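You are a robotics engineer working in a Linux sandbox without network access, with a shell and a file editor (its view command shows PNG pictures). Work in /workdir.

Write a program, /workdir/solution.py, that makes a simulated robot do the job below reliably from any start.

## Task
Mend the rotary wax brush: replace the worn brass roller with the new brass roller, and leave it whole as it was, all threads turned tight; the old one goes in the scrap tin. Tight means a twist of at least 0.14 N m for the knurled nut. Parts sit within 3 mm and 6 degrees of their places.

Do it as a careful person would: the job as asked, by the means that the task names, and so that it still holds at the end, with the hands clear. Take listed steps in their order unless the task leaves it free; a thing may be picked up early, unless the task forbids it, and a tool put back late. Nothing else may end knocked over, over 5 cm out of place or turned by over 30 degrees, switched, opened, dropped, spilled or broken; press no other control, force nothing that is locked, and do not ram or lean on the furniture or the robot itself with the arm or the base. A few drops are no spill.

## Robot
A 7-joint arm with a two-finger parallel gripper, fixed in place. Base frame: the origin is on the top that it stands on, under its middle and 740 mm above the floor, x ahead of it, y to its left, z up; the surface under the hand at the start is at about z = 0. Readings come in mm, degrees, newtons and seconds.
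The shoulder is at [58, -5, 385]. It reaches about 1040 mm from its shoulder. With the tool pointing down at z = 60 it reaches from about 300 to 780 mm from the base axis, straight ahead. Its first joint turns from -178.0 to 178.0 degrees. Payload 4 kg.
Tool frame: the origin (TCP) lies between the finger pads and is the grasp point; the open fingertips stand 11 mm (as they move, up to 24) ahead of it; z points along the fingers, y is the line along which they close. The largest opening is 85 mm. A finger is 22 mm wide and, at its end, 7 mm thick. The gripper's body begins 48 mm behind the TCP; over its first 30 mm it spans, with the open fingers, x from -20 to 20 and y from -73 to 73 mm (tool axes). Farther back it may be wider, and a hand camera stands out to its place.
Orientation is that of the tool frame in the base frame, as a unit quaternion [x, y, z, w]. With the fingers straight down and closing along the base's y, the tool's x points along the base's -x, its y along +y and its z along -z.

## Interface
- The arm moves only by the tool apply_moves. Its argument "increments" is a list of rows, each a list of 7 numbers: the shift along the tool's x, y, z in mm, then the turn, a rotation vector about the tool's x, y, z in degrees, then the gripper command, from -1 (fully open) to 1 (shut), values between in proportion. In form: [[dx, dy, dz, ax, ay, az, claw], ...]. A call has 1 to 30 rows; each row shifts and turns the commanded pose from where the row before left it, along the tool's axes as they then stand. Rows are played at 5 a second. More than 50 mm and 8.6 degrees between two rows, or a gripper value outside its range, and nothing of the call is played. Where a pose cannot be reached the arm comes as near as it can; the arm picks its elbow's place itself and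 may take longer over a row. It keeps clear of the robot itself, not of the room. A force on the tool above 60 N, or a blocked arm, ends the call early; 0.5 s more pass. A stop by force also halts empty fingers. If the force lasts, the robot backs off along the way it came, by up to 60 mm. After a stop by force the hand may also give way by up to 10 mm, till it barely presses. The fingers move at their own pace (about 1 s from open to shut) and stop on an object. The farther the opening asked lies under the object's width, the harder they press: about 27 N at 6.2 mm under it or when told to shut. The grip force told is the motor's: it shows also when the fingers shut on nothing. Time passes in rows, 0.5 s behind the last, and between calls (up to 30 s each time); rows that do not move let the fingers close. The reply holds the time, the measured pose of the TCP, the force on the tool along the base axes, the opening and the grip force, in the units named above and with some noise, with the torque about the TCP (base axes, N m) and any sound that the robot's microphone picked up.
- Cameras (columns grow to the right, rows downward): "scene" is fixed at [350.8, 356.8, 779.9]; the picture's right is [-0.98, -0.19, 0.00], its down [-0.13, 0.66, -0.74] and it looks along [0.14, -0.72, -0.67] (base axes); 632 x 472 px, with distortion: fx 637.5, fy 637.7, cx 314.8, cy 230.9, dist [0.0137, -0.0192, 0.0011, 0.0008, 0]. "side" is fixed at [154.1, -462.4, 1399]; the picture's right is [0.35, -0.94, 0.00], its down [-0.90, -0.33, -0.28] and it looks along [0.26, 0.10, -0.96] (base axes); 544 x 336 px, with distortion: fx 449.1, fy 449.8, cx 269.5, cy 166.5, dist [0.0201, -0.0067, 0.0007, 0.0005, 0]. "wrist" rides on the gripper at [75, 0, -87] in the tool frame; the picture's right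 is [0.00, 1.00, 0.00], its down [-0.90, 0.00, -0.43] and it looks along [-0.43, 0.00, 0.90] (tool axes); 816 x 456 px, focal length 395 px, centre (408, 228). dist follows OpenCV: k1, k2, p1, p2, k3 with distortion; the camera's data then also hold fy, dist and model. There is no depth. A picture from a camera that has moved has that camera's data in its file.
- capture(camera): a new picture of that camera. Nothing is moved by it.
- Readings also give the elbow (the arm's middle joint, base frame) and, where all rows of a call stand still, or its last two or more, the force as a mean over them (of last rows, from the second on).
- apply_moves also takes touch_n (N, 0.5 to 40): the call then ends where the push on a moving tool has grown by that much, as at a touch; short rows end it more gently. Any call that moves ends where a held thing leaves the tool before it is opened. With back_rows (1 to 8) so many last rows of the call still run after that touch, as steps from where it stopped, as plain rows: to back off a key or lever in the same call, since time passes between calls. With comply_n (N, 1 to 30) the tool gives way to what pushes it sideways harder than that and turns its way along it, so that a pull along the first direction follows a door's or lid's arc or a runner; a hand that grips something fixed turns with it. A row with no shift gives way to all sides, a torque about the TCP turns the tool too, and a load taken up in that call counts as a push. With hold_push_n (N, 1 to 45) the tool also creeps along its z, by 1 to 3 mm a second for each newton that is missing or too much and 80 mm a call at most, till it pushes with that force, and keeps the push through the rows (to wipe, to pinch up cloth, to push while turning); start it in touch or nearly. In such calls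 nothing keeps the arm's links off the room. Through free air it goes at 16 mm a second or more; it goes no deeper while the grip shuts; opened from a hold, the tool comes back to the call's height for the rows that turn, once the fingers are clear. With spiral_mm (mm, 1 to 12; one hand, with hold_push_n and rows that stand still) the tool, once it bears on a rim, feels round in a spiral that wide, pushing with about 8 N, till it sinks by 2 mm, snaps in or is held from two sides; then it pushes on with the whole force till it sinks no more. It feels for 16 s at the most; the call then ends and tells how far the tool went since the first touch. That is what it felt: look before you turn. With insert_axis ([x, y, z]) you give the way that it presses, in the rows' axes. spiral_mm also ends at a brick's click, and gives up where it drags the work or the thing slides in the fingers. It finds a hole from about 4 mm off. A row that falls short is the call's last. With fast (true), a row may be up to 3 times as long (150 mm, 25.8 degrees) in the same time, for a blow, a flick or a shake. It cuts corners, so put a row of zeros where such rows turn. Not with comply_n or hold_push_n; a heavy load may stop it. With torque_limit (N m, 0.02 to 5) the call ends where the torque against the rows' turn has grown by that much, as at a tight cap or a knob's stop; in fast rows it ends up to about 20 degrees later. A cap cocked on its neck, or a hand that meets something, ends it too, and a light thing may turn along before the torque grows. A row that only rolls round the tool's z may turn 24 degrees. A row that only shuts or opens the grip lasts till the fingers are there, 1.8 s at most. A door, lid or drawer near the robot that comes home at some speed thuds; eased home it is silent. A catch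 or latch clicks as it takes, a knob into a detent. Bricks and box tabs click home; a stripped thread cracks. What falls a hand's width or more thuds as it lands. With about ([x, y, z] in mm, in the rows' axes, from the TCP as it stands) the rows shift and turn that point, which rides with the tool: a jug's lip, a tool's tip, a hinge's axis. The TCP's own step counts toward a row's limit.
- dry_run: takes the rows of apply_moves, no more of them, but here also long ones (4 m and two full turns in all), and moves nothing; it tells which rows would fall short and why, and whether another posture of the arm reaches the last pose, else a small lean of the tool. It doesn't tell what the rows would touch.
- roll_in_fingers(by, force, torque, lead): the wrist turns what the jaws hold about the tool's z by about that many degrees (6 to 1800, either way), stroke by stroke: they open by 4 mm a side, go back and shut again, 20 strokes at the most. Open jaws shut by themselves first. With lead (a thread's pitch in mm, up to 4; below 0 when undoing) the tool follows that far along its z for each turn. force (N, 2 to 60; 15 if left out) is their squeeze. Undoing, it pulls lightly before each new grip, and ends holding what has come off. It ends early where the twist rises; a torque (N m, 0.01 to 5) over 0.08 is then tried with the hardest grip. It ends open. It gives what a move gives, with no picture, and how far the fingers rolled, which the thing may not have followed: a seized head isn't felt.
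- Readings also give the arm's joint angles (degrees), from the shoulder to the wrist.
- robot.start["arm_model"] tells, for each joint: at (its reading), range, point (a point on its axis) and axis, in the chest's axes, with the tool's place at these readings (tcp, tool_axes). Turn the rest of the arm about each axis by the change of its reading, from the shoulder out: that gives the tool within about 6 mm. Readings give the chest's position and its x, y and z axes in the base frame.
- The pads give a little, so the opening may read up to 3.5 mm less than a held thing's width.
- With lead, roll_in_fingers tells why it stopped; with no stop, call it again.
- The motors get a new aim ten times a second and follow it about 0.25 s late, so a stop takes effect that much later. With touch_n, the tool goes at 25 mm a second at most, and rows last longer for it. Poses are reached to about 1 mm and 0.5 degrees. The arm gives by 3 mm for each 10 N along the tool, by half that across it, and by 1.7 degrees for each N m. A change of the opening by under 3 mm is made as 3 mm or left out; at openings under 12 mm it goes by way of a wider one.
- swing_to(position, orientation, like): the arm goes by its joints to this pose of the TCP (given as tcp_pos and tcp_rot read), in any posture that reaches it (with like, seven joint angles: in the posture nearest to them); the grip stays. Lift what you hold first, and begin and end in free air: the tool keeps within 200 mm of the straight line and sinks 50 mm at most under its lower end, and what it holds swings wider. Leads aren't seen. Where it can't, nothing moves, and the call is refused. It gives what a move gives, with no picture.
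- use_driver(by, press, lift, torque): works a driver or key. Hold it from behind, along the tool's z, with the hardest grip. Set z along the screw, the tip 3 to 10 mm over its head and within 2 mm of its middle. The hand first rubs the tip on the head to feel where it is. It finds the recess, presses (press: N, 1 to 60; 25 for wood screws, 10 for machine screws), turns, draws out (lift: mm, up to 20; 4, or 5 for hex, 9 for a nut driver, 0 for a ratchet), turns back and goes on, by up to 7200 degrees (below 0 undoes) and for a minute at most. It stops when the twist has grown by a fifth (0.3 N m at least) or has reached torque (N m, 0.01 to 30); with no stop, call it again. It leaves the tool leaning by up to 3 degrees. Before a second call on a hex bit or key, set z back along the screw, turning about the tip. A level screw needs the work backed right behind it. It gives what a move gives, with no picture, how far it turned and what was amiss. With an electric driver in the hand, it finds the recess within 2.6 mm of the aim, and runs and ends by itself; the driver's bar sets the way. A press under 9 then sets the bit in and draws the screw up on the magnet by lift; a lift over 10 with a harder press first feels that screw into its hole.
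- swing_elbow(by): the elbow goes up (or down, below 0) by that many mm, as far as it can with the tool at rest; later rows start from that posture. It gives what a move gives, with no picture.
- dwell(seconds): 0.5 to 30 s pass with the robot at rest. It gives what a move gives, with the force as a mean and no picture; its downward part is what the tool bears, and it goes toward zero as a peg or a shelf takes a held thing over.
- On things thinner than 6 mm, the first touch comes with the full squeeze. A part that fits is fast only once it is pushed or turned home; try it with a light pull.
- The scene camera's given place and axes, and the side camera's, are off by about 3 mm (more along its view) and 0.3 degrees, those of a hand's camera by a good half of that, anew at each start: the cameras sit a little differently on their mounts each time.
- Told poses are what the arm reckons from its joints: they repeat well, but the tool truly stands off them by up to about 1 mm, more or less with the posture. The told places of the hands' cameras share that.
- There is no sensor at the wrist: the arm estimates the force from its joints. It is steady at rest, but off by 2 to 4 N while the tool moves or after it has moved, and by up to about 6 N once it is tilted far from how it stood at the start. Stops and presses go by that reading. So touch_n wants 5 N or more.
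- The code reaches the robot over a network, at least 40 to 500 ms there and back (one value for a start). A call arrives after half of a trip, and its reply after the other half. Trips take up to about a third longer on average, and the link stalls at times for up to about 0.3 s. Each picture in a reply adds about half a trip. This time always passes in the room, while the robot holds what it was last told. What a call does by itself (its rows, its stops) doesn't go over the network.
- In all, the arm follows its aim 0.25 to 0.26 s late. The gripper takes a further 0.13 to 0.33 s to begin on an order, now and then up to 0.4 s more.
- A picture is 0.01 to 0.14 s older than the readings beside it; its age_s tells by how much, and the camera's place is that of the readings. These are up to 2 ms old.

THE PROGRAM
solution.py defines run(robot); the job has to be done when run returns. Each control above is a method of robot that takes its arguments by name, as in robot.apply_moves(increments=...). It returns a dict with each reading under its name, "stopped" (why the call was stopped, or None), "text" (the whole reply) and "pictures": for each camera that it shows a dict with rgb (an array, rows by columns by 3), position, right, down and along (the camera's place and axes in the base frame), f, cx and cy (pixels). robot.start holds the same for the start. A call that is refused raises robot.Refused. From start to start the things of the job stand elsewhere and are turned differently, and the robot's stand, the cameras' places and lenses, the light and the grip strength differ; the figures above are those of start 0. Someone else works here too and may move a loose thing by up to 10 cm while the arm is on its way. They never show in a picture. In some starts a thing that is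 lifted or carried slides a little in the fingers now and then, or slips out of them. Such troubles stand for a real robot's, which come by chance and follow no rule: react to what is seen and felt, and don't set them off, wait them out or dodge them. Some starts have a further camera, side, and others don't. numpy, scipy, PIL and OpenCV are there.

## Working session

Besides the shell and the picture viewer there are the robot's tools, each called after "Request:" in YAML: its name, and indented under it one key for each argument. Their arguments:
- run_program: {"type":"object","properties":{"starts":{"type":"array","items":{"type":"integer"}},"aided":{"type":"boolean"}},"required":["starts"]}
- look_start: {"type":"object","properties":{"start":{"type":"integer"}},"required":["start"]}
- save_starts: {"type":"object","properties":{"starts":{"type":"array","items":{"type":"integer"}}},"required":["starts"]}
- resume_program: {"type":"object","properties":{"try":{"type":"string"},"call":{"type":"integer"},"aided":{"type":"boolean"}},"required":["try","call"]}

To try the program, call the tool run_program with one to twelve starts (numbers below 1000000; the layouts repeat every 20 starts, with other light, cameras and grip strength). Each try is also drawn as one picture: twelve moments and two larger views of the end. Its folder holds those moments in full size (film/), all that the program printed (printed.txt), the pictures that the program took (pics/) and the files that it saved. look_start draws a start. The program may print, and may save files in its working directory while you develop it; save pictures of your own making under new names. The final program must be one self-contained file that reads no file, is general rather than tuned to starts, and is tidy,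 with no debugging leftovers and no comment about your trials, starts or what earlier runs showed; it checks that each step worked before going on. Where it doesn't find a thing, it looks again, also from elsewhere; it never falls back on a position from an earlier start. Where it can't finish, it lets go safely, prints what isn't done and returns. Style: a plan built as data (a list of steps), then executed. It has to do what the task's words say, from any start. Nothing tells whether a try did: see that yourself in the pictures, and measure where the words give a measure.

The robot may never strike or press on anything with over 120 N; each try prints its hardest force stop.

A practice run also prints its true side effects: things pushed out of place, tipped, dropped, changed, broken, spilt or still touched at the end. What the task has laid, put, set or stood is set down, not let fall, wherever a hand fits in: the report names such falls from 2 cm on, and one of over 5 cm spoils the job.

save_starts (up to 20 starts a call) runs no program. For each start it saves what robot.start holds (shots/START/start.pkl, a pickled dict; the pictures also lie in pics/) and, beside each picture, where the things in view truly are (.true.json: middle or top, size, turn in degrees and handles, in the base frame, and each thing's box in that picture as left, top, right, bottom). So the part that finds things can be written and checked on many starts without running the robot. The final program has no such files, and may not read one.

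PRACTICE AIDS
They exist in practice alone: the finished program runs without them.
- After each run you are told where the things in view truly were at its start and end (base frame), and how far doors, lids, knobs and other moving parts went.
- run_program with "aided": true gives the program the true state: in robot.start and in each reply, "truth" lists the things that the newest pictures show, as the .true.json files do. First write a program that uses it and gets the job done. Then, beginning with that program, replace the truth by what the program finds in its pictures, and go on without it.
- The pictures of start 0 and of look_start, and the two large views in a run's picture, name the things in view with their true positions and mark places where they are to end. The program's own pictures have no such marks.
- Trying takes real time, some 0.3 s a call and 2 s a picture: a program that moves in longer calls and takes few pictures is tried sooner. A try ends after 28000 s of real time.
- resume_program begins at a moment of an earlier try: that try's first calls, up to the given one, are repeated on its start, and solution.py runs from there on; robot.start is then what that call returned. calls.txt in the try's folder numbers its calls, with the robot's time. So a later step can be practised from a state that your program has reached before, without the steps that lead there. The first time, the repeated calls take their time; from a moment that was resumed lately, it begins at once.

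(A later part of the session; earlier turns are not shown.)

```bash
cd /workdir && cat src/20_vision.py
```

```text
def greenness(rgb):
    """1 where a colour is the board's green, 0 where it is not."""
    r, g, b = np.moveaxis(np.log(rgb + 6.0), -1, 0)
    return np.clip((g - r - 0.09) / 0.08, 0, 1) * np.clip((g - b + 0.03) / 0.05, 0, 1)


def edge_field(rgb, seen):
    """Edges as complex numbers: strength from 0 to 1, at twice the angle of their normal."""
    tone = cv2.GaussianBlur(np.log(rgb + 12.0), (0, 0), 0.8)
    slope = cv2.Sobel(tone, -1, 1, 0, scale=0.125) + 1j * cv2.Sobel(tone, -1, 0, 1, scale=0.125)
    field = (slope * slope).mean(-1)
    inside = cv2.erode(seen.astype(np.uint8), np.ones((5, 5), np.uint8))
    return inside * field / (np.abs(field) + 0.03 ** 2)


def correlate(image, kernel):
    return cv2.filter2D(image.astype(np.float32), -1, kernel.astype(np.float32),
                        borderType=cv2.BORDER_CONSTANT)


def follows(field, outline):
    """How well the edges round each place follow an outline, given like an edge field."""
    outline = outline / np.abs(outline).sum()
    return correlate(field.real, outline.real) + correlate(field.imag, outline.imag)


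def patch(half, step):
    """Offsets from a kernel's middle, as complex numbers."""
    span = np.arange(-np.ceil(half / step), np.ceil(half / step) + 1) * step
    return span[None, :] + 1j * span[:, None]


def find_board(views):
    """The middle of the green board and the heading of its length, or None."""
    step, green = 6.0, 0.0
    for view in views:
        points, rgb, seen = view.from_above((0, 0), 1020, BOARD_TOP, step)
        green = np.maximum(green, greenness(rgb) * seen)
    offsets, best = patch(340, step), (0.0, None, None)
    for heading in np.arange(0, 180, 1.5):
        turned = offsets * np.exp(-1j * np.radians(heading))
        outside = np.maximum(np.abs(turned.real) - BOARD[0] / 2, np.abs(turned.imag) - BOARD[1] / 2)
        kernel = np.where(outside < 0, 1.0, -1.0 * (outside < 30))
        score = correlate(green, kernel / (outside < 0).sum())
        if score.max() > best[0]:
            best = (score.max(), points[np.unravel_index(score.argmax(), score.shape)], heading)
    return best[1:] if best[0] > 0.55 else None


def find_tin(view, near, within):
    """The middle of the tin's rim and the heading of its length, or None."""
    step = 1.5
    points, rgb, seen = view.from_above(near, within + 90, TIN_RIM, step)
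    field, offsets, best = edge_field(rgb, seen), patch(86, step), (0.0, None, None)
    inner = (np.abs(offsets) < 50).astype(float)
    allowed = correlate(np.maximum(greenness(rgb), ~seen), inner / inner.sum()) < 0.06
    allowed &= np.linalg.norm(points - at(near, TIN_RIM), axis=-1) <= within
    for heading in np.arange(0, 180, 3.0):
        turn = np.exp(1j * np.radians(heading))
        du, dv = np.abs((offsets / turn).real) - TIN[0] / 2, np.abs((offsets / turn).imag) - TIN[1] / 2
        outline = np.exp(-((np.maximum(du, dv) + 1) / 2.5) ** 2) * np.where(du > dv, 1, -1) * turn ** 2
        score = follows(field, outline) * allowed
        if score.max() > best[0]:
            best = (score.max(), points[np.unravel_index(score.argmax(), score.shape)], heading)
    return best[1:] if best[0] > 0.45 else None


def is_filled(view, tin):
    """Whether there are bristles to be seen in the tin, rather than its bare floor."""
    _, rgb, seen = view.from_above(tin, 32, TIN_RIM - 10, 1.5)
    return np.abs(edge_field(rgb, seen)).mean() > 0.25


def face_and_ring(view, centre, part):
    """Colours on a part's top face and just outside it, one row for each 4 degrees."""
    angles = np.linspace(0, 2 * np.pi, 90, endpoint=False)
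    return (view.around(centre, np.linspace(0.55, 0.85, 4) * part.rim, angles)[0],
            view.around(centre, part.rim + np.arange(2.0, 6.0), angles)[0])


def has_colour(view, centre, part):
    """Whether a round face has the part's colour, and the bristles round it too."""
    face, ring = (np.log(c + 6).reshape(-1, 3) for c in face_and_ring(view, centre, part))
    r, g, b = np.median(face, axis=0)
    red, blue = r > max(g, b) + 0.3, b > max(r + 0.35, g + 0.12)
    grey = not red and not blue and greenness(np.exp([r, g, b]) - 6) < 0.9
    yellow = np.percentile(ring[:, 1] - ring[:, 2], 80) - (g - b)
    return {"red": red, "blue": blue, "grey": grey,
            "brass": grey and yellow > 0.3, "dull": grey and yellow < 0.45}[part.colour]


def stands_free(view, centre, part):
    """Whether a face is smooth, with bristles round it for a roller, and for the rest with
    a hole in it and bare ground all round."""
    face, ring = (np.log(c + 14).mean(axis=1) for c in face_and_ring(view, centre, part))
    rough_face, rough_ring = (np.median(np.abs(c - np.roll(c, n, 0)).mean(1)) for c, n in ((face, 4), (ring, 2)))
    if rough_face > 0.04 + 14 / (view.eye[2] - centre[2]):
        return False
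    if part.bore == 0:
        return rough_ring > 0.08
    hole = np.log(view.around(centre, np.array([0.3, 0.6]) * part.bore, np.arange(0, 6.2, 0.4))[0] + 14)
    face_to_ring, face_to_hole = (np.linalg.norm(c - np.median(face, axis=0), axis=-1) for c in (ring, hole))
    return rough_ring < 0.1 and np.percentile(face_to_ring, 35) > 0.12 and np.percentile(face_to_hole, 70) > 0.42


def radial_edges(view, centre, radii, angles):
    """Edge strength across level circles, one row for each angle."""
    outer, seen = view.around(centre, radii + 0.2, angles)
    inner, _ = view.around(centre, radii - 0.2, angles)
    return np.linalg.norm(np.sqrt(outer + 4) - np.sqrt(inner + 4), axis=-1) * seen


def fit_face(view, part, centre):
    """Fits the circles of a part's level top face. Gives its middle, with the height taken
    from how large it looks, and the share of its outline that stands out from the grain."""
    angles = np.linspace(0, 2 * np.pi, 96, endpoint=False)
    circles = [r for r in (part.rim, part.bore) if r]
    model = np.vstack([np.column_stack([np.cos(angles), np.sin(angles), 0 * angles + r / part.rim])
                       for r in circles])
    offsets, rows = np.arange(-80, 81) * 0.1, np.arange(len(model))

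    def edges():
        return np.vstack([radial_edges(view, centre, np.abs(r + offsets), angles) for r in circles])

    def moved(change):
        return view.eye + (centre + at(change, 0) - view.eye) / (1 + change[2] / part.rim)

    table = edges()
    table = table / (table + 0.5 * np.median(table.max(axis=1)) + 0.1)
    span = np.linspace(-1.5, 1.5, 13)
    trials = np.stack(np.meshgrid(span, span, span[1:-1]), -1).reshape(-1, 3)
    columns = np.clip(np.rint(trials @ model.T / 0.1).astype(int) + 80, 0, 160)
    centre = moved(trials[table[rows, columns].sum(axis=1).argmax()])
    for window in (0.8, 0.6, 0.5):
        table = edges()
        peak = np.clip((table * np.exp(-0.5 * (offsets / window) ** 2)).argmax(axis=1), 4, 156)
        near = peak[:, None] + np.arange(-4, 5)
        mass = table[rows[:, None], near] ** 2 + 1e-9
        error, strength = (mass * offsets[near]).sum(1) / mass.sum(1), table[rows, peak]
        change = np.zeros(3)
        for _ in range(5):
            weight = strength / (strength + 0.4) / (1 + ((error - model @ change) / 0.2) ** 2) + 1e-6
            change = np.linalg.lstsq(model * weight[:, None], error * weight, rcond=None)[0]
        centre = moved(change)
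    grain = np.median(table[:len(angles), 20:55])
    found = (np.abs(error - model @ change) < 0.6) & (strength > 3.5 * grain + 0.03)
    return centre, float(min(found.mean(), found[:len(angles)].mean() + 0.1))


def round_spots(view, part, near, within):
    """Where the part's top face may be, at the height of `near`, with scores; the best first."""
    step = float(np.clip((view.eye[2] - near[2]) / 400, 0.6, 1.2))
    points, rgb, seen = view.from_above(near, within + part.rim + 5, near[2], step)
    field, offsets = edge_field(rgb, seen), patch(part.rim + 4, step)

    def ring(radius):
        return follows(field, np.exp(-(np.abs(offsets) - radius) ** 2 + 2j * np.angle(offsets)))

    score = 0.6 * np.max([ring(part.rim * scale) for scale in (0.96, 1.0, 1.04)], axis=0)
    score = (score + 0.4 * ring(part.bore or 6.3)) * (np.linalg.norm(points - near, axis=-1) <= within)
    peaks = np.argwhere((score == cv2.dilate(score, np.ones((15, 15)))) & (score > 0.26))
    return [(points[p], score[p]) for p in sorted(map(tuple, peaks), key=lambda peak: -score[peak])[:14]]


def find_faces(view, part, near, within):
    """Gives, one by one, the middles of round faces that have the part's size and colour."""
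    for guess, score in round_spots(view, part, near, within):
        if has_colour(view, guess, part):
            centre, share = fit_face(view, part, guess)
            if score * share > 0.235 and abs(centre[2] - near[2]) < 3 + 0.07 * (view.eye[2] - near[2]):
                yield centre


def find_face(view, part, near, within):
    return next(find_faces(view, part, near, within), None)


def hexagon_turn(view, centre):
    """The heading of the flats of a hexagon bore, from 0 to 60, and how clear it is."""
    step = 0.15
    _, rgb, _ = view.from_above(centre, 12, centre[2], step)
    tone = cv2.GaussianBlur(np.sqrt(rgb + 4).sum(axis=-1), (0, 0), 0.35 / step)
    slope = cv2.Sobel(tone, -1, 1, 0) + 1j * cv2.Sobel(tone, -1, 0, 1)
    offsets = patch(12, step)
    weight = np.abs(slope) ** 2 * (np.abs(np.abs(offsets) - 6.5) < 2.2)
    vote = (weight * np.exp(6j * np.angle(slope))).sum() / (weight.sum() + 1e-9)
    return float(np.angle(vote, deg=True) / 6 % 60), float(abs(vote))
```

```bash
cd /workdir && cat src/30_arm.py
```

```text
# ---------------------------------------------------------------- the arm

def tool_axes(heading, lean):
    """Fingers down, then leaning towards the camera's side, which faces `heading`."""
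    heading, lean = np.broadcast_arrays(heading, lean)
    angles = np.stack([heading, 0 * heading + 180.0, lean], -1)
    return Rotation.from_euler("ZXY", angles, degrees=True).as_matrix()


def fingertip(opening):
    """How far the fingertips stand ahead of the TCP."""
    return np.sqrt(57.5 ** 2 - (opening / 2 - 5.5) ** 2) - 33.0


def hand_spheres(places, axes, opening):
    """The hand, its camera and the wrist at these poses, as spheres: x, y, z and radius."""
    half, tip = opening / 2, fingertip(opening)
    pairs = [(6, half + 3.5, tip - 4, 8), (-6, half + 3.5, tip - 4, 8), (0, half + 3, tip - 16, 12),
             (0, half + 7, tip - 32, 15), (0, half + 11, -38, 19), (0, 52, -64, 23), (0, 20, -66, 22),
             (62, 26, -160, 36), (84, 8, -102, 24)]
    body = [(0, 0, -110, 44), (0, 0, -155, 48), (0, 0, -205, 48), (0, 0, -255, 52), (0, 0, -310, 70)]
    spheres = np.array(body + pairs + [(x, -y, z, r) for x, y, z, r in pairs], float)
    centres = places[:, None] + spheres[:, :3] @ axes.transpose(0, 2, 1)
    return np.dstack([centres, np.tile(spheres[:, 3], (len(places), 1))])


def box(centre, heading, half_length, half_width, top, rounding=0.0):
    """An obstacle that stands on the table; a cylinder is a box that is all rounding."""
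    return (centre[0], centre[1], heading, half_length, half_width, top, rounding)


def clearance(spheres, boxes):
    """The least gap between each set of spheres (..., n, 4) and any of the boxes."""
    x, y, heading, half_length, half_width, top, rounding = np.array(boxes, float).T
    s = spheres[..., None]
    flat = (s[..., 0, :] - x + 1j * (s[..., 1, :] - y)) * np.exp(-1j * np.radians(heading))
    du, dv = np.abs(flat.real) - half_length, np.abs(flat.imag) - half_width
    side = np.hypot(np.maximum(du, 0), np.maximum(dv, 0)) + np.minimum(np.maximum(du, dv), 0) - rounding
    over = s[..., 2, :] - top
    gap = np.hypot(np.maximum(side, 0), np.maximum(over, 0)) + np.minimum(np.maximum(side, over), 0)
    return (gap - s[..., 3, :]).min(axis=(-1, -2))


class Arm:
    """Moves the tool to poses given by place, heading and lean, and keeps track of its aim."""

    def __init__(self, robot):
        self.robot, self.claw = robot, -1.0
        model = robot.start["arm_model"]
        points = np.array(model["point"], float)
        self.shoulder = at(points[0], robot.start["chest position"][2] + points[1][2])
        self.upper, self.fore, self.hand = (float(np.linalg.norm(a - b)) for a, b in (
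            (points[3], points[1]), (points[5], points[3]), (np.array(model["tcp"]), points[5])))
        self.limits = np.array(model["range"], float)
        self.missed = []         # poses that proved to be out of reach
        self.cramped = False     # whether the posture has just kept the arm from a pose
        self.adopt(robot.start)

    def adopt(self, reply):
        """Takes the measured pose for the aim, as after a call that chose its own end."""
        self.reply = reply
        self.aim, self.axes = self.place, Rotation.from_quat(reply["tcp_rot"]).as_matrix()
        return reply

    @property
    def place(self):
        return np.array(self.reply["tcp_pos"], float)

    @property
    def opening(self):
        return self.reply["opening"]

    @property
    def gripping(self):
        return self.reply["grasp_force"] > 3

    @property
    def heading(self):
        return float(np.degrees(np.arctan2(self.axes[0, 1], -self.axes[1, 1])))

    @property
    def lean(self):
        return float(np.degrees(np.arctan2(self.axes[2, 0], -self.axes[2, 2])))

    @property
    def askew(self):
        """By how many degrees the tool stands off its aim."""
        error = Rotation.from_quat(self.reply["tcp_rot"]).inv() * Rotation.from_matrix(self.axes)
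        return np.degrees(error.magnitude())

    def turns_far(self, heading):
        return abs(wrap(heading - self.heading)) > 21

    def joints(self, places, axes):
        """Joint angles for these poses with the elbow straight up."""
        reach = places - self.hand * axes[..., 2] - self.shoulder
        length = np.linalg.norm(reach, axis=-1)
        swivel = np.arctan2(reach[..., 1], reach[..., 0])
        bend = np.arccos(np.clip((length ** 2 - self.upper ** 2 - self.fore ** 2) / (2 * self.upper * self.fore), -1, 1))
        lift = np.arccos(reach[..., 2] / length) - np.arctan2(self.fore * np.sin(bend), self.upper + self.fore * np.cos(bend))
        forearm = Rotation.from_euler("ZY", np.stack([swivel, lift + bend], -1).reshape(-1, 2)).as_matrix()
        w = (forearm.transpose(0, 2, 1) @ axes.reshape(-1, 3, 3)).reshape(axes.shape)
        wrist = (-np.arctan2(w[..., 1, 2], w[..., 0, 2]), np.arccos(np.clip(w[..., 2, 2], -1, 1)),
                 np.arctan2(w[..., 2, 1], w[..., 2, 0]))
        return np.degrees(np.stack([swivel, lift, 0 * lift, bend, *wrist], -1))

    def ease(self, places, axes):
        """How many degrees these poses stay clear of joint ends, of a straight shoulder, elbow
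        or wrist, and of the post on the left of the robot's stand."""
        q = self.joints(places, axes)
        ends = np.minimum(q - self.limits[:, 0], self.limits[:, 1] - q) - [0, 0, 0, 0, 35, 0, 0]
        ease = np.minimum.reduce([ends.min(axis=-1), (q[..., 1::2] - [0, 12, 5]).min(axis=-1), 80 - q[..., 0]])
        for place, pose in self.missed:
            alike = (np.linalg.norm((places - place)[..., :2], axis=-1) < 40) & ((axes * pose).sum(axis=(-1, -2)) > 2.8)
            ease = np.where(alike, np.minimum(ease, 2.0), ease)
        return ease

    def raise_elbow(self, slack=14.0):
        """Rows let the elbow wander sideways; this brings it back to the top."""
        top = self.shoulder[2] + self.upper * np.cos(np.radians(self.joints(self.aim, self.axes)[1]))
        if top - self.reply["elbow"][2] > slack:
            with suppress(self.robot.Refused):
                self.reply = self.robot.swing_elbow(by=float(top - self.reply["elbow"][2] + 20))

    def path(self, place, heading, lean, step):
        """Waypoints to a pose. The hand turns the way its last joint has room for, and
        straightens up on the way if that is easier to reach."""
        now, then = self.reply["joint angles"], self.joints(place, tool_axes(heading, lean))
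        turn = wrap(heading - self.heading)
        if self.turns_far(heading):
            hint = then[6] - now[6] + then[0] - self.joints(self.aim, self.axes)[0]
            turn = hint + wrap(turn - hint)
        options = []
        for dip in (0.0, 0.5, 1.0) if self.turns_far(heading) else (0.0,):
            swing = abs(turn) + abs(lean - self.lean) + np.pi * dip * max(abs(lean), abs(self.lean))
            count = max(1, int(np.ceil(max(np.linalg.norm(place - self.aim) / step, swing / 7.5))))
            t = np.arange(1, count + 1) / count
            places = self.aim + t[:, None] * (place - self.aim)
            axes = tool_axes(self.heading + t * turn, (self.lean + t * (lean - self.lean)) * (1 - dip * np.sin(np.pi * t)))
            options.append((min(self.ease(places, axes).min(), 8.0) - dip, places, axes))
        return max(options, key=lambda option: option[0])[1:]

    def go(self, place, heading=None, lean=None, step=40.0, **options):
        """Moves in rows of `step`. Says whether the arm went all the way without a stop."""
        heading, lean = self.heading if heading is None else heading, self.lean if lean is None else lean
        places, axes = self.path(np.asarray(place, float), heading, lean, step)
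        far = not options and (apart(place, self.aim) > 60 or self.turns_far(heading))
        for part in np.array_split(np.arange(len(places)), np.ceil(len(places) / (9 if far else 30))):
            rows = []
            for p, a in zip(places[part], axes[part]):
                turn = Rotation.from_matrix(self.axes.T @ a).as_rotvec(degrees=True)
                rows.append([*map(float, (p - self.aim) @ self.axes), *map(float, turn), self.claw])
                self.aim, self.axes = p, a
            self.reply = self.robot.apply_moves(increments=rows, **options)
            short = np.linalg.norm(self.place - self.aim) > (4 if options else 8) or self.askew > 4
            if self.reply["stopped"] or short:
                self.adopt(self.reply)
                if not self.reply["stopped"] and "out of reach" in self.reply["text"]:
                    self.cramped = True
                    self.missed.append((places[-1], axes[-1]))
                return False
            if far:
                self.raise_elbow()
        return True

    def trim(self, within=0.6):
        """In free air, takes out what the measured place differs from the aim."""
        for _ in range(3):
            error = self.aim - self.place
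            size = np.linalg.norm(error * [1, 1, 0.6])
            if size < within:
                break
            row = [*map(float, (0.9 if size > 1.5 else 0.5) * error @ self.axes), 0, 0, 0, self.claw]
            self.reply = self.robot.apply_moves(increments=[row])

    def swing(self, place, heading, lean):
        """Goes by the joints into the elbow-up posture, or by rows where that is refused."""
        axes = tool_axes(heading, lean)
        with suppress(self.robot.Refused):
            self.adopt(self.robot.swing_to(position=place.tolist(), like=self.joints(place, axes).tolist(),
                                           orientation=Rotation.from_matrix(axes).as_quat().tolist()))
            self.cramped = False
        return self.go(place, heading, lean)

    def fingers(self, opening):
        self.claw = float(np.clip(1 - 2 * opening / 85.0, -1, 1))
        self.reply = self.robot.apply_moves(increments=[[0, 0, 0, 0, 0, 0, self.claw]])

    def roll(self, **options):
        reply = self.adopt(self.robot.roll_in_fingers(**options))
        self.claw = 1.0 if self.gripping else 1 - 2 * reply["opening"] / 85.0
        return reply
```

```bash
cd /workdir && sed -n 1,340p src/40_job.py
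```

```text
# ---------------------------------------------------------------- the scene

WRIST_CAMERA = np.array([0.0, -30.2, -110.8])      # from the TCP, in the camera's own axes
HEADINGS = np.arange(-180.0, 180.0, 10.0)
PASS = SHAFT_TOP + 18.0      # height of a held part's underside when it passes over the brush
HIGH = SHAFT_TOP + 64.0      # TCP height at which the open hand passes over the brush
EASY = np.array([520.0, 0.0, 400.0])     # a place for the TCP in easy reach, above everything
LOOK = 100.0                 # TCP height at which the open hand passes over loose parts
ROOM = 16.0                  # by how much the open fingers are wider than a part


def grip_offset(part, heading, lean):
    """From the middle of a part's underside to the TCP that grips it. Rollers are taken near
    their top, flat parts with the lowest corner of the fingers just clear of what they lie on."""
    if part.bore == 0:
        return (part.height - 4.0) * UP
    tip, s, c = fingertip(part.width), np.sin(np.radians(lean)), np.cos(np.radians(lean))
    corner = 11 * np.sign(lean) * (abs(lean) > 3)
    return at(level(heading) * (corner * c - tip * s), 2.2 + tip * c + corner * s)


def high_over(point):
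    """A place for the TCP above everything and in easy reach, as near over this point as may be."""
    return at(level(bearing(point)) * np.clip(np.hypot(point[0], point[1]), 450, 620), EASY[2])


class Scene:
    """Where things are, and from where the hand can get at them."""

    def __init__(self, arm, axis, along, tin):
        self.arm, self.axis, self.along, self.tin = arm, axis, along, tin
        self.feet = {}       # the middle of each part's underside; held and lost parts are left out

    def on_shaft(self, part):
        return part in self.feet and apart(self.feet[part], self.axis) < 10

    def loose(self):
        return [part for part in self.feet if not self.on_shaft(part)]

    def board_point(self, u, v, z):
        return at(self.axis + u * level(self.along) + v * level(self.along + 90), z)

    def in_tin(self, point):
        return within_box(point, *self.tin, TIN)

    def is_open(self, point):
        """Whether a loose part can lie here: not in the brush's block, and before the leaflet."""
        block = within_box(point, self.axis, self.along, (2 * BLOCK_HALF, 2 * BLOCK_HALF))
        return not block and not within_box(point, self.board_point(0, 400, 0), self.along, (800, 420))

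    def ground(self, point):
        """The point below this one on which a part would stand."""
        on_board = within_box(point, self.axis, self.along, BOARD)
        return at(point, TIN_FLOOR if self.in_tin(point) else BOARD_TOP if on_board else 0.0)

    def obstacles(self, without=None, brush=True):
        """The robot's stand, the slope of the leaflet behind the board, and all that is on the board."""
        boxes = [box((20, 43), 0, 112, 178, 105), box((-50, 165), 0, 0, 0, 900, 45)]
        boxes += [box(self.board_point(0, front + 100, 0), self.along, 340, 100, top)
                  for front, top in ((155, 70), (190, 140), (225, 210), (260, 270))]
        if brush:
            boxes += [box(self.axis, self.along, BLOCK_HALF, BLOCK_HALF, BLOCK_TOP),
                      box(self.axis, 0, 0, 0, 75, 40), box(self.axis, 0, 0, 0, SHAFT_TOP, 27)]
        middle, heading = self.tin
        for turn in (0, 90, 180, 270):
            out, length = TIN if turn % 180 == 0 else TIN[::-1]
            boxes.append(box(middle + out / 2 * level(heading + turn), heading + turn, 1, length / 2, TIN_RIM))
        return boxes + [box(self.feet[part], 0, 0, 0, self.feet[part][2] + part.height, part.width / 2)
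                        for part in self.loose() if part != without]

    def rate(self, part, foot, lean, headings, boxes):
        """Rates the headings with which the hand could hold a part that stands at `foot`.
        Below 0, the hand would touch something or the arm would not reach. It counts against a
        heading if the wrist has far to turn to it, or runs into its end on the way down."""
        arm, axes = self.arm, tool_axes(headings, lean)
        low = foot + np.array([grip_offset(part, h, lean) for h in headings])
        high = low * [1, 1, 0] + HIGH * UP
        gap = clearance(hand_spheres(low, axes, part.width + ROOM), boxes)
        ease = np.minimum(arm.ease(low, axes), arm.ease(high, axes))
        now, above, below = (arm.joints(*pose)[..., 6] for pose in ((arm.aim, arm.axes), (high, axes), (low, axes)))
        turn = np.minimum(np.abs(above - now) * (0.06 if arm.gripping else 0.02), 15)
        return (np.minimum(gap, 22) + 12 * np.minimum(gap - 3, 0) + np.minimum(ease, 22) + 6 * np.minimum(ease - 5, 0)
                - turn - 8 * (np.abs(above - below) > 180))

    def best_heading(self, part, foot, lean, headings=HEADINGS):
        """The best heading for a part at `foot`, and its rating."""
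        rating = self.rate(part, foot, lean, headings, self.obstacles(part, apart(foot, self.axis) > 10))
        return float(headings[rating.argmax()]), float(rating.max())

    def best_grip(self, part):
        """Heading, rating and lean for a loose part: with its own lean, unless there is no room for that."""
        choices = [(*self.best_heading(part, self.feet[part], lean), lean) for lean in (0.0, -15.0, 20.0, LEAN)]
        return max(choices, key=lambda c: c[1] if c[2] == part.lean else min(c[1], 8 + 0.05 * c[1]))

    def free_spot(self, part, lean, view):
        """A place on the board with room to set a part down and take it again, and a heading for it."""
        boxes, choices = self.obstacles(part), []
        for u in np.arange(-240, 241, 24.0):
            for v in np.arange(-90, 91, 22.5):
                foot = self.board_point(u, v, BOARD_TOP)
                gap = clearance(np.array([[*foot, part.width / 2]]), boxes)
                if gap < 22 or self.in_tin(foot):
                    continue
                ratings = [self.rate(part, foot, l, HEADINGS, boxes) for l in dict.fromkeys((lean, part.lean))]
                rgb, seen = view.around(foot, np.arange(0, 36, 5.0), np.arange(0, 6.2, 0.4))
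                score = (min(r.max() for r in ratings) + 0.3 * min(gap, 55) - 0.04 * apart(foot, self.arm.aim)
                         - 0.1 * max(abs(v) - 70, 0) + 12 * np.mean(greenness(rgb) * seen) ** 4)
                choices.append((score, foot, float(HEADINGS[ratings[0].argmax()])))
        if not choices:
            raise Trouble(f"there is no room on the board for the {part.name}")
        return max(choices, key=lambda choice: choice[0])[1:]

    def sight(self, view, part, near, within):
        """Looks for a loose part that stands upright, and notes its place."""
        for face in find_faces(view, part, at(near, self.ground(near)[2] + part.height), within):
            foot = self.ground(view.at_height(face, BOARD_TOP + part.height))
            foot = at(view.at_height(face, foot[2] + part.height), foot[2])
            taken = any(apart(foot, self.feet[other]) < 20 for other in self.loose() if other != part)
            in_hand = self.arm.gripping and np.linalg.norm(view.project(face) - view.project(self.arm.place)) < 110
            if self.is_open(foot) and not taken and not in_hand and stands_free(view, face, part):
                self.feet[part] = foot
                return True
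        return False

    def refresh(self, view):
        for part in self.loose():
            self.sight(view, part, self.feet[part], 120)


# ---------------------------------------------------------------- the job

class Job:
    """The steps of the job. Each takes things as it finds them, so it can be tried again."""

    def __init__(self, robot):
        self.robot, self.arm = robot, Arm(robot)
        first = View(robot.start["pictures"]["wrist"])
        self.told_error = first.eye - self.arm.place - WRIST_CAMERA @ first.axes
        self.mount, self.cast = np.zeros(3), None    # the wrist camera's error in its own axes, and its tint
        self.board = self.scene = None
        self.flats = None        # heading of the flats of the shaft
        self.held = None
        self.offset = None       # from the held part's underside to the TCP, in tool axes
        self.seen_at = None      # where in the picture its top face was last seen
        self.firm = True         # whether the held part is trusted to sit level
        self.lost_at = None
        self.tight = False

    # ---- looking

    def look(self):
        view = View(self.robot.capture(camera="wrist")["pictures"]["wrist"], self.cast)
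        view.eye += self.mount @ view.axes - self.told_error
        return view

    def overviews(self, near):
        """Pictures from high above: of this place, then of the whole board from several sides."""
        middle, along = self.board
        stations = [(near, along + 90), (near, along), (middle, along + 45)]
        stations += [(middle + u * level(along), along + turn) for turn in (90, 0) for u in (-170, 170)]
        for centre, heading in stations:
            place = high_over(centre)
            heading = max((heading, heading + 180), key=lambda h: self.arm.ease(place, tool_axes(h, 15.0)))
            if self.arm.aim[2] < HIGH + 60:
                self.go(at(self.arm.aim, HIGH + 60))
            if not self.arm.swing(place, heading, 15.0) and self.arm.place[2] < HIGH:
                raise Trouble("the arm stopped on its way up")
            yield self.look()

    def seen_on_shaft(self, view, part, z):
        """The top face of a part, if it is on the shaft with its underside at about this height."""
        top = at(self.scene.axis, z + part.height)
        face, share = fit_face(view, part, top)
        if share > 0.62 and abs(face[2] - top[2]) < 7 and has_colour(view, face, part):
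            face = view.at_height(face, top[2])
            return face if apart(face, top) < 3 else None
        return None

    def nut_height(self):
        """Of its underside on the stud, from where the slanted line of sight meets the axis."""
        view, axis = self.look(), self.scene.axis
        for lift in (THREAD / 2, 0.0, THREAD):
            face = find_face(view, NUT, at(axis, NUT.seat + NUT.height + lift), 8)
            if face is not None:
                ray = face - view.eye
                return view.eye[2] + ray[2] * ((axis - view.eye)[:2] @ ray[:2]) / (ray[:2] @ ray[:2]) - NUT.height
        return None

    def locate(self, part):
        """Finds a part whose place is not known."""
        scene = self.scene
        if part == self.held or part in scene.feet:
            return
        self.arm.fingers(85)
        if apart(self.lost_at, scene.axis) < 25:
            foot = at(scene.axis, part.seat)
            self.travel(at(foot, HIGH), scene.best_heading(COLLAR, foot, LEAN)[0], LEAN)
            view = self.look()
            for z in (part.seat, max(HEX_TOP, part.seat + THREAD)):
                if self.seen_on_shaft(view, part, z) is not None:
                    scene.feet[part] = at(foot, z)
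                    return
        for view in self.overviews(self.lost_at):
            if scene.sight(view, part, self.lost_at, 130) or scene.sight(view, part, scene.axis, 400):
                return scene.refresh(view)
        raise Trouble(f"the {part.name} is nowhere to be seen")

    def see_held(self):
        """Measures where the part sits in the fingers, and whether it has slid since the
        last look. Gives the picture and the part's top face."""
        part, view = self.held, self.look()
        expected = self.held_foot() + part.height * UP
        face = find_face(view, part, expected, 18)
        if face is None:
            self.firm = False
            return view, expected
        sunk = abs(face[2] - expected[2]) > 5.5
        if sunk or (self.seen_at is not None and np.linalg.norm(view.project(face) - self.seen_at) > 4.5):
            self.firm = False
        face = face if sunk else view.at_height(face, expected[2])
        self.offset, self.seen_at = (self.arm.place - face + part.height * UP) @ self.arm.axes, view.project(face)
        return view, face

    # ---- moving

    def holds(self):
        return abs(self.arm.opening - self.held.width) < 4.5 and self.arm.gripping

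    def check_grip(self):
        if self.held and not self.holds():
            raise Trouble(f"the {self.held.name} is not in the fingers")

    def held_foot(self):
        return self.arm.place - self.arm.axes @ self.offset

    def place_for(self, foot, heading):
        """The TCP's place when the held part stands at `foot`."""
        return foot + tool_axes(heading, self.arm.lean) @ self.offset

    def go(self, place, heading=None, lean=None, step=40.0):
        """A move through free air."""
        arrived = self.arm.go(place, heading, lean, step)
        self.check_grip()
        if not arrived:
            raise Trouble(f"the arm stopped on its way: {self.arm.reply['stopped'] or 'out of reach'}")
        self.arm.trim(1.8)

    def travel(self, place, heading, lean):
        """Level and then down; first up over the brush, if that is in the way or the hand has to turn far."""
        height = max(place[2], self.arm.aim[2])
        places, axes = self.arm.path(at(place, height), heading, lean, 15.0)
        way = hand_spheres(places, axes, 85.0)
        if self.held:
            way = np.hstack([way, [[(*(p - 15 * UP), 36)] for p in places]])
        if clearance(way, self.scene.obstacles()).min() < 10 or self.arm.turns_far(heading):
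            height = max(height, self.place_for(PASS * UP, heading)[2] if self.held else HIGH)
        if self.arm.aim[2] < height - 1:
            self.go(at(self.arm.aim, height))
        self.go(at(place, height), heading, lean)
        if place[2] < height - 1:
            self.go(place)

    def feel(self, place, step=4.0, push=7.0, heading=None):
        """A slow move that ends at a touch. Says whether it got to the place."""
        arrived = self.arm.go(place, heading, None, step, touch_n=push)
        self.check_grip()
        return arrived

    def note_loss(self):
        if self.held and not self.holds():
            self.lost_at = self.held_foot()
            self.let_go()

    def recover(self):
        """After a trouble: notes a lost part, takes the hand straight up and unwinds a cramped arm."""
        arm = self.arm
        self.note_loss()
        if arm.aim[2] < HIGH - 1:
            arm.go(at(arm.aim, HIGH), step=5.0, touch_n=25.0)
        if arm.cramped:
            for _ in range(3):
                arm.raise_elbow(0.0)
                if arm.go(at(arm.aim, EASY[2])):
                    break
                arm.go(arm.aim + 50 * level(bearing(EASY - arm.aim)), step=5.0, touch_n=8.0)
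            if arm.aim[2] > HIGH - 30:
                place = high_over(self.board[0] if self.board else EASY)
                arm.swing(place, max(HEADINGS, key=lambda h: arm.ease(place, tool_axes(h, arm.lean))), arm.lean)
            self.firm = False
        self.note_loss()

    def give_up(self):
        """Sets down what the hand holds, if need be right below it, and takes the hand away."""
        for action in (self.park, self.park, self.put_below, self.withdraw):
            try:
                action()
            except (Trouble, self.robot.Refused):
                self.recover()

    def put_below(self):
        if self.held:
            self.feel(self.place_for(at(self.held_foot(), -5), self.arm.heading), 5.0)
            self.let_go()

    # ---- taking and leaving parts

    def shut_on(self, part):
        foot = self.scene.feet.pop(part)
        self.arm.fingers(part.width - 9)
        self.now_holds(part, self.arm.place - foot)

    def now_holds(self, part, offset):
        self.held, self.offset, self.seen_at, self.firm = part, offset @ self.arm.axes, None, True
        self.check_grip()

    def let_go(self):
        part, self.held = self.held, None
        self.arm.fingers(part.width + ROOM)

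    def reach_round(self, part):
        """Goes down until the open fingers stand on both sides of the part."""
        place = self.scene.feet[part] + grip_offset(part, self.arm.heading, self.arm.lean)
        self.go(at(place, self.arm.aim[2]))
        if not self.feel(place, 5.0) and self.arm.place[2] > place[2] + 2:
            raise Trouble(f"the fingers met something above the {part.name}")

    def take(self, part):
        self.locate(part)
        if part == self.held:
            return
        if not self.scene.on_shaft(part):
            self.pick_up(part)
        elif part == NUT:
            self.unscrew()
        else:
            self.lift_off(part)

    def over_nut(self):
```

```bash
cd /workdir && sed -n 340,660p src/40_job.py
```

```text
    def over_nut(self):
        """Brings the open, upright fingers round the nut on the stud. Gives the nut's height."""
        axis, grip = self.scene.axis, grip_offset(NUT, 0, 0)
        if apart(self.arm.aim, axis) > 8 or abs(self.arm.lean) > 3:
            self.travel(at(axis, HIGH), bearing(axis), 0.0)
        if self.arm.opening < NUT.width + 10 or self.arm.opening > NUT.width + 30:
            self.arm.fingers(NUT.width + ROOM)
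        self.go(at(axis, min(self.arm.aim[2], SHAFT_TOP + 34)), lean=0.0)
        height = self.nut_height()
        if height is None:
            self.lost_at = self.scene.feet.pop(NUT)
            raise Trouble("the nut is not seen on the stud")
        self.scene.feet[NUT] = at(axis, np.clip(height, NUT.seat, NUT.seat + THREAD))
        self.go(self.scene.feet[NUT] + grip, lean=0.0, step=8)
        self.arm.trim()
        return height

    def unscrew(self):
        self.tight = False
        for _ in range(6):
            self.over_nut()
            self.arm.roll(by=-1800, force=30, torque=0.8, lead=-PITCH)
            if self.arm.gripping:
                del self.scene.feet[NUT]
                self.now_holds(NUT, grip_offset(NUT, 0, 0))
                return self.pull_off()
        raise Trouble("the nut does not come off")

    def lift_off(self, part):
        """Takes the topmost part off the shaft."""
        foot = self.scene.feet[part]
        heading, _ = self.scene.best_heading(part, foot, part.lean)
        place = foot + grip_offset(part, heading, part.lean)
        self.arm.fingers(part.width + ROOM)
        self.travel(at(place, HIGH), heading, part.lean)
        self.go(at(place, max(place[2] + 30, 190)))
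        view = self.look()
        face = self.seen_on_shaft(view, part, foot[2])
        if face is not None:
            self.scene.feet[part] = at(face, foot[2])
        if part == NYLON and self.flats is None:
            self.flats = hexagon_turn(view, self.scene.feet[part] + part.height * UP)[0]
        self.reach_round(part)
        self.arm.trim()
        self.shut_on(part)
        self.pull_off()

    def pull_off(self):
        if not self.feel(self.arm.aim + (PASS - self.held_foot()[2]) * UP, 5.0, 25.0):
            raise Trouble(f"the {self.held.name} sticks on the shaft")

    def pick_up(self, part):
        """Takes a loose part, going by where it is seen from above and from close by. Where
        there is little room, the hand feels its way down from the height of the brush."""
        scene = self.scene
        self.arm.fingers(part.width + ROOM)
        for _ in range(5):
            foot = scene.feet[part]
            heading, rating, lean = scene.best_grip(part)
            if rating < -200:
                raise Trouble(f"the hand cannot get at the {part.name}")
            self.travel(at(foot + grip_offset(part, heading, lean), LOOK if rating > 0 else HIGH), heading, lean)
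            if not scene.sight(self.look(), part, foot, 110):
                self.lost_at = scene.feet.pop(part)
                raise Trouble(f"the {part.name} is not where it was")
            if apart(scene.feet[part], foot) > 10:
                continue
            foot = scene.feet[part]
            self.reach_round(part)
            scene.sight(self.look(), part, foot, 110)
            if apart(scene.feet[part], foot) < 3:
                self.shut_on(part)
                self.see_held()
                return self.go(self.arm.aim + 15 * UP, step=8)
            self.go(at(self.arm.aim, LOOK), step=15)
        raise Trouble(f"the {part.name} does not stay in its place")

    def set_down(self, foot):
        """Lowers the held part from above `foot` until it stands, lets go and looks at it."""
        part, place = self.held, self.place_for(foot, self.arm.heading)
        if self.feel(place + 7 * UP, 5.0):
            self.feel(place - 6 * UP, 1.5, 6.0)
        if self.arm.place[2] > place[2] + 16:
            raise Trouble(f"the {part.name} met something on its way down")
        self.let_go()
        self.lost_at = foot
        self.go(at(self.arm.aim, LOOK), step=20)
        if not self.scene.sight(self.look(), part, foot, 60):
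            raise Trouble(f"the {part.name} is not seen where it was set down")

    def park(self):
        """Sets the held part down on a free place of the board."""
        if self.held:
            self.go(at(self.arm.aim, max(self.arm.aim[2], LOOK + 15)))
            view, _ = self.see_held()
            self.scene.refresh(view)
            foot, heading = self.scene.free_spot(self.held, self.arm.lean, view)
            self.travel(self.place_for(foot + 50 * UP, heading), heading, self.arm.lean)
            self.set_down(foot)

    def take_level(self, part):
        """Takes a part so that it sits level in a hand that leans as the shaft needs."""
        for _ in range(3):
            self.take(part)
            view, face = self.see_held()
            if self.firm and abs(self.arm.lean - part.lean) < 3:
                return view, face
            self.park()
        raise Trouble(f"the {part.name} does not sit level in the fingers")

    def slide_down(self, height):
        """Lowers the held part over the shaft to this height, wriggling a little where it catches."""
        heading, axis = self.arm.heading, self.scene.axis
        self.go(self.place_for(at(axis, SHAFT_TOP + 4), heading))
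        self.arm.trim()
        nudges = [(0, 0), (0, 4), (0, -4)] if self.held.bore == 0 else [(0, 0)]
        for shift, turn in nudges + [(1.3 * level(heading + angle), 0) for angle in (0, 180, 90, 270)]:
            goal = self.place_for(at(axis + shift, height), heading + turn)
            if turn or np.any(shift):
                self.feel(at(goal, self.arm.aim[2] + 2.5), 1.5, 15.0, heading + turn)
            if self.arm.aim[2] < goal[2] + 7 or self.feel(goal + 6 * UP, 3.0, 9.0):
                self.feel(goal - 5 * UP, 1.5, 7.0)
            if self.arm.place[2] < goal[2] + 3:
                return
        self.firm = False
        raise Trouble(f"the {self.held.name} does not go down the shaft")

    # ---- the steps

    def find_work(self):
        """Finds the board in the fixed cameras' pictures, or else with the arm elsewhere."""
        self.arm.fingers(85)
        names = list(self.robot.start["pictures"])
        views = [View(self.robot.start["pictures"][name]) for name in names if name != "wrist"]
        for side in (0, -45, 45, None):
            self.board = find_board(views)
            if self.board is not None:
                return
            if side is not None:
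                self.arm.swing(at(480 * level(side), 450), side + 90.0, 15.0)
                views += [View(self.robot.capture(camera=name)["pictures"][name]) for name in names]
        raise Trouble("the work board was not found")

    def survey(self):
        """Finds the brush, the tin and the new roller on the board."""
        middle, along = self.board
        top = NUT.seat + NUT.height
        nut = tin = None
        for view in self.overviews(middle):
            self.cast = view.cast
            if nut is None:
                nut = find_face(view, NUT, at(middle, top), 80)
                axis = None if nut is None else at(view.at_height(nut, top), 0)
            tin = tin or find_tin(view, middle, 330)
            if nut is not None and tin is not None:
                break
        else:
            raise Trouble("the brush or the tin was not found")
        self.scene = Scene(self.arm, axis, along if (axis - tin[0]) @ level(along) > 0 else along + 180, tin)
        self.lost_at = self.scene.board_point(170, 0, BOARD_TOP)
        if not self.scene.sight(view, NEW, self.lost_at, 220):
            self.locate(NEW)

    def calibrate(self):
        """Looks at the nut from three sides, which gives the shaft's axis and the camera's error:
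        across its view from where the nut is seen, and along it from how large the nut looks."""
        scene, top = self.scene, NUT.seat + NUT.height
        outward = bearing(scene.axis)
        side = np.sign(wrap(self.arm.heading - outward)) or 1.0
        left, right, too_low = [], [], []
        for height, turn in ((70, 90), (11, 90), (11, -90), (11, 0)):
            self.go(at(scene.axis, top + height), outward + side * turn, 0.0)
            view = self.look()
            face = find_face(view, NUT, at(scene.axis, top), 20)
            if face is None:
                raise Trouble("the nut was not seen from all sides")
            scene.axis = at(view.at_height(face, top), 0)
            left.append(np.hstack([np.eye(2), -self.arm.axes[:2, :2]]))
            right.append(scene.axis[:2])
            too_low.append(top - face[2])
        left, right = np.vstack(left[1:]), np.concatenate(right[1:])
        solution = np.linalg.lstsq(left, right, rcond=None)[0]
        if np.abs(left @ solution - right).max() > 1.2:
            raise Trouble("the views of the nut disagree")
        back = (view.eye - face) / (view.eye - face)[2] * np.mean(too_low[1:])
        self.mount = self.mount + view.axes @ (self.arm.axes[:, :2] @ solution[2:] + back)
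        scene.axis = at(solution, 0)
        scene.feet.update({part: at(scene.axis, part.seat) for part in (WORN, SPACER, NYLON, COLLAR, NUT)})

    def put_aside(self, part):
        self.locate(part)
        if part not in self.scene.loose() or self.scene.in_tin(self.scene.feet[part]):
            self.take(part)
            self.park()

    def review(self):
        """Looks from high above at the tin and all that lies about. Says whether the tin is filled."""
        scene = self.scene
        self.park()
        for view in self.overviews(scene.tin[0]):
            tin = find_tin(view, scene.tin[0], 220)
            if tin is not None:
                scene.tin = tin
                scene.refresh(view)
                return is_filled(view, tin[0])
        raise Trouble("the scrap tin is nowhere to be seen")

    def scrap(self, part):
        """Stands a part in the tin."""
        scene = self.scene
        for _ in range(3):
            if self.review() and part not in scene.feet:     # it has slipped, and fallen into the tin
                scene.feet[part] = at(scene.tin[0], TIN_FLOOR)
            self.locate(part)
            if scene.in_tin(scene.feet[part]):
                return
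            self.take(part)
            self.see_held()
            foot = at(scene.tin[0], TIN_FLOOR)
            heading, _ = scene.best_heading(part, foot, self.arm.lean)
            self.travel(self.place_for(foot + 50 * UP, heading), heading, self.arm.lean)
            self.set_down(foot)
        raise Trouble(f"the {part.name} is not in the tin")

    def fit(self, part):
        """Slides a part down the shaft onto its seat."""
        scene = self.scene
        foot, headings = at(scene.axis, part.seat), HEADINGS
        self.locate(part)
        if scene.on_shaft(part) and scene.feet[part][2] == part.seat:
            return
        view, face = self.take_level(part)
        if part.bore == 0:
            headings = self.arm.heading + self.flats - hexagon_turn(view, face)[0] + np.arange(0, 360, 60.0)
        heading, _ = scene.best_heading(part, foot, part.lean, headings)
        self.travel(self.place_for(at(foot, PASS), heading), heading, part.lean)
        view, face = self.see_held()
        if not self.firm:
            raise Trouble(f"the {part.name} has slid in the fingers")
        if part.bore == 0:
            self.go(self.arm.aim, heading + wrap(self.flats - hexagon_turn(view, face)[0], 60))
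        self.slide_down(part.seat)
        self.let_go()
        self.lost_at = foot
        self.go(at(self.arm.aim, 225), step=15)
        if self.seen_on_shaft(self.look(), part, part.seat) is None:
            raise Trouble(f"the {part.name} is not seen on its seat")
        scene.feet[part] = foot

    def start_nut(self):
        """Sets the nut on the stud, where the thread begins."""
        scene = self.scene
        self.locate(NUT)
        if scene.on_shaft(NUT):
            return
        self.take_level(NUT)
        heading = bearing(scene.axis)
        self.travel(self.place_for(at(scene.axis, PASS), heading), heading, 0.0)
        self.see_held()
        if not self.firm:
            raise Trouble("the nut has slid in the fingers")
        self.slide_down(NUT.seat + THREAD)
        self.held, scene.feet[NUT] = None, at(scene.axis, NUT.seat + THREAD)
        self.arm.roll(by=720, force=20, torque=TWISTS[-1], lead=PITCH)

    def tighten(self):
        """Runs the nut down and turns it tight. Where the fingers slip first, less twist is asked."""
        self.start_nut()
        twists = list(TWISTS)
        for _ in range(9):
            left = max(self.over_nut() - NUT.seat, 0.0)
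            if self.tight and left < 1.5:
                return
            if self.tight:
                self.unscrew()
                self.firm = False
                raise Trouble("the nut jammed above its seat")
            reply = self.arm.roll(by=float(min(360 * left / PITCH + 300, 1800)), force=20, torque=twists[0], lead=PITCH)
            self.tight = "rose to the torque" in (reply["stopped"] or "")
            if left < 0.6 and not self.tight and len(twists) > 1:
                twists.pop(0)
        raise Trouble("the nut does not get tight")

    def withdraw(self):
        self.go(at(self.arm.aim, max(self.arm.aim[2], HIGH + 60)), step=15)


PLAN = [
    ("find the work board", Job.find_work),
    ("find the brush, the tin and the new roller", Job.survey),
    ("measure the brush's axis", Job.calibrate),
    ("unscrew the nut and set it aside", Job.put_aside, NUT),
    ("take the collar off", Job.put_aside, COLLAR),
    ("take the nylon roller off", Job.put_aside, NYLON),
    ("take the spacer off", Job.put_aside, SPACER),
    ("put the worn roller in the tin", Job.scrap, WORN),
    ("fit the new roller", Job.fit, NEW),
    ("fit the spacer", Job.fit, SPACER),
    ("fit the nylon roller", Job.fit, NYLON),
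    ("fit the collar", Job.fit, COLLAR),
    ("screw the nut on tight", Job.tighten),
    ("take the hand away", Job.withdraw),
]
TRIES = 6


def run(robot):
    job = Job(robot)
    for index, (what, step, *parts) in enumerate(PLAN):
        for _ in range(TRIES):
            try:
                step(job, *parts)
                break
            except (Trouble, robot.Refused) as trouble:
                print(f"While trying to {what}: {trouble}.")
                job.recover()
        else:
            job.give_up()
            print("Not done: " + "; ".join(entry[0] for entry in PLAN[index:]) + ".")
            return
    print("The brush is mended, its nut is tight and the worn roller is in the tin.")
```

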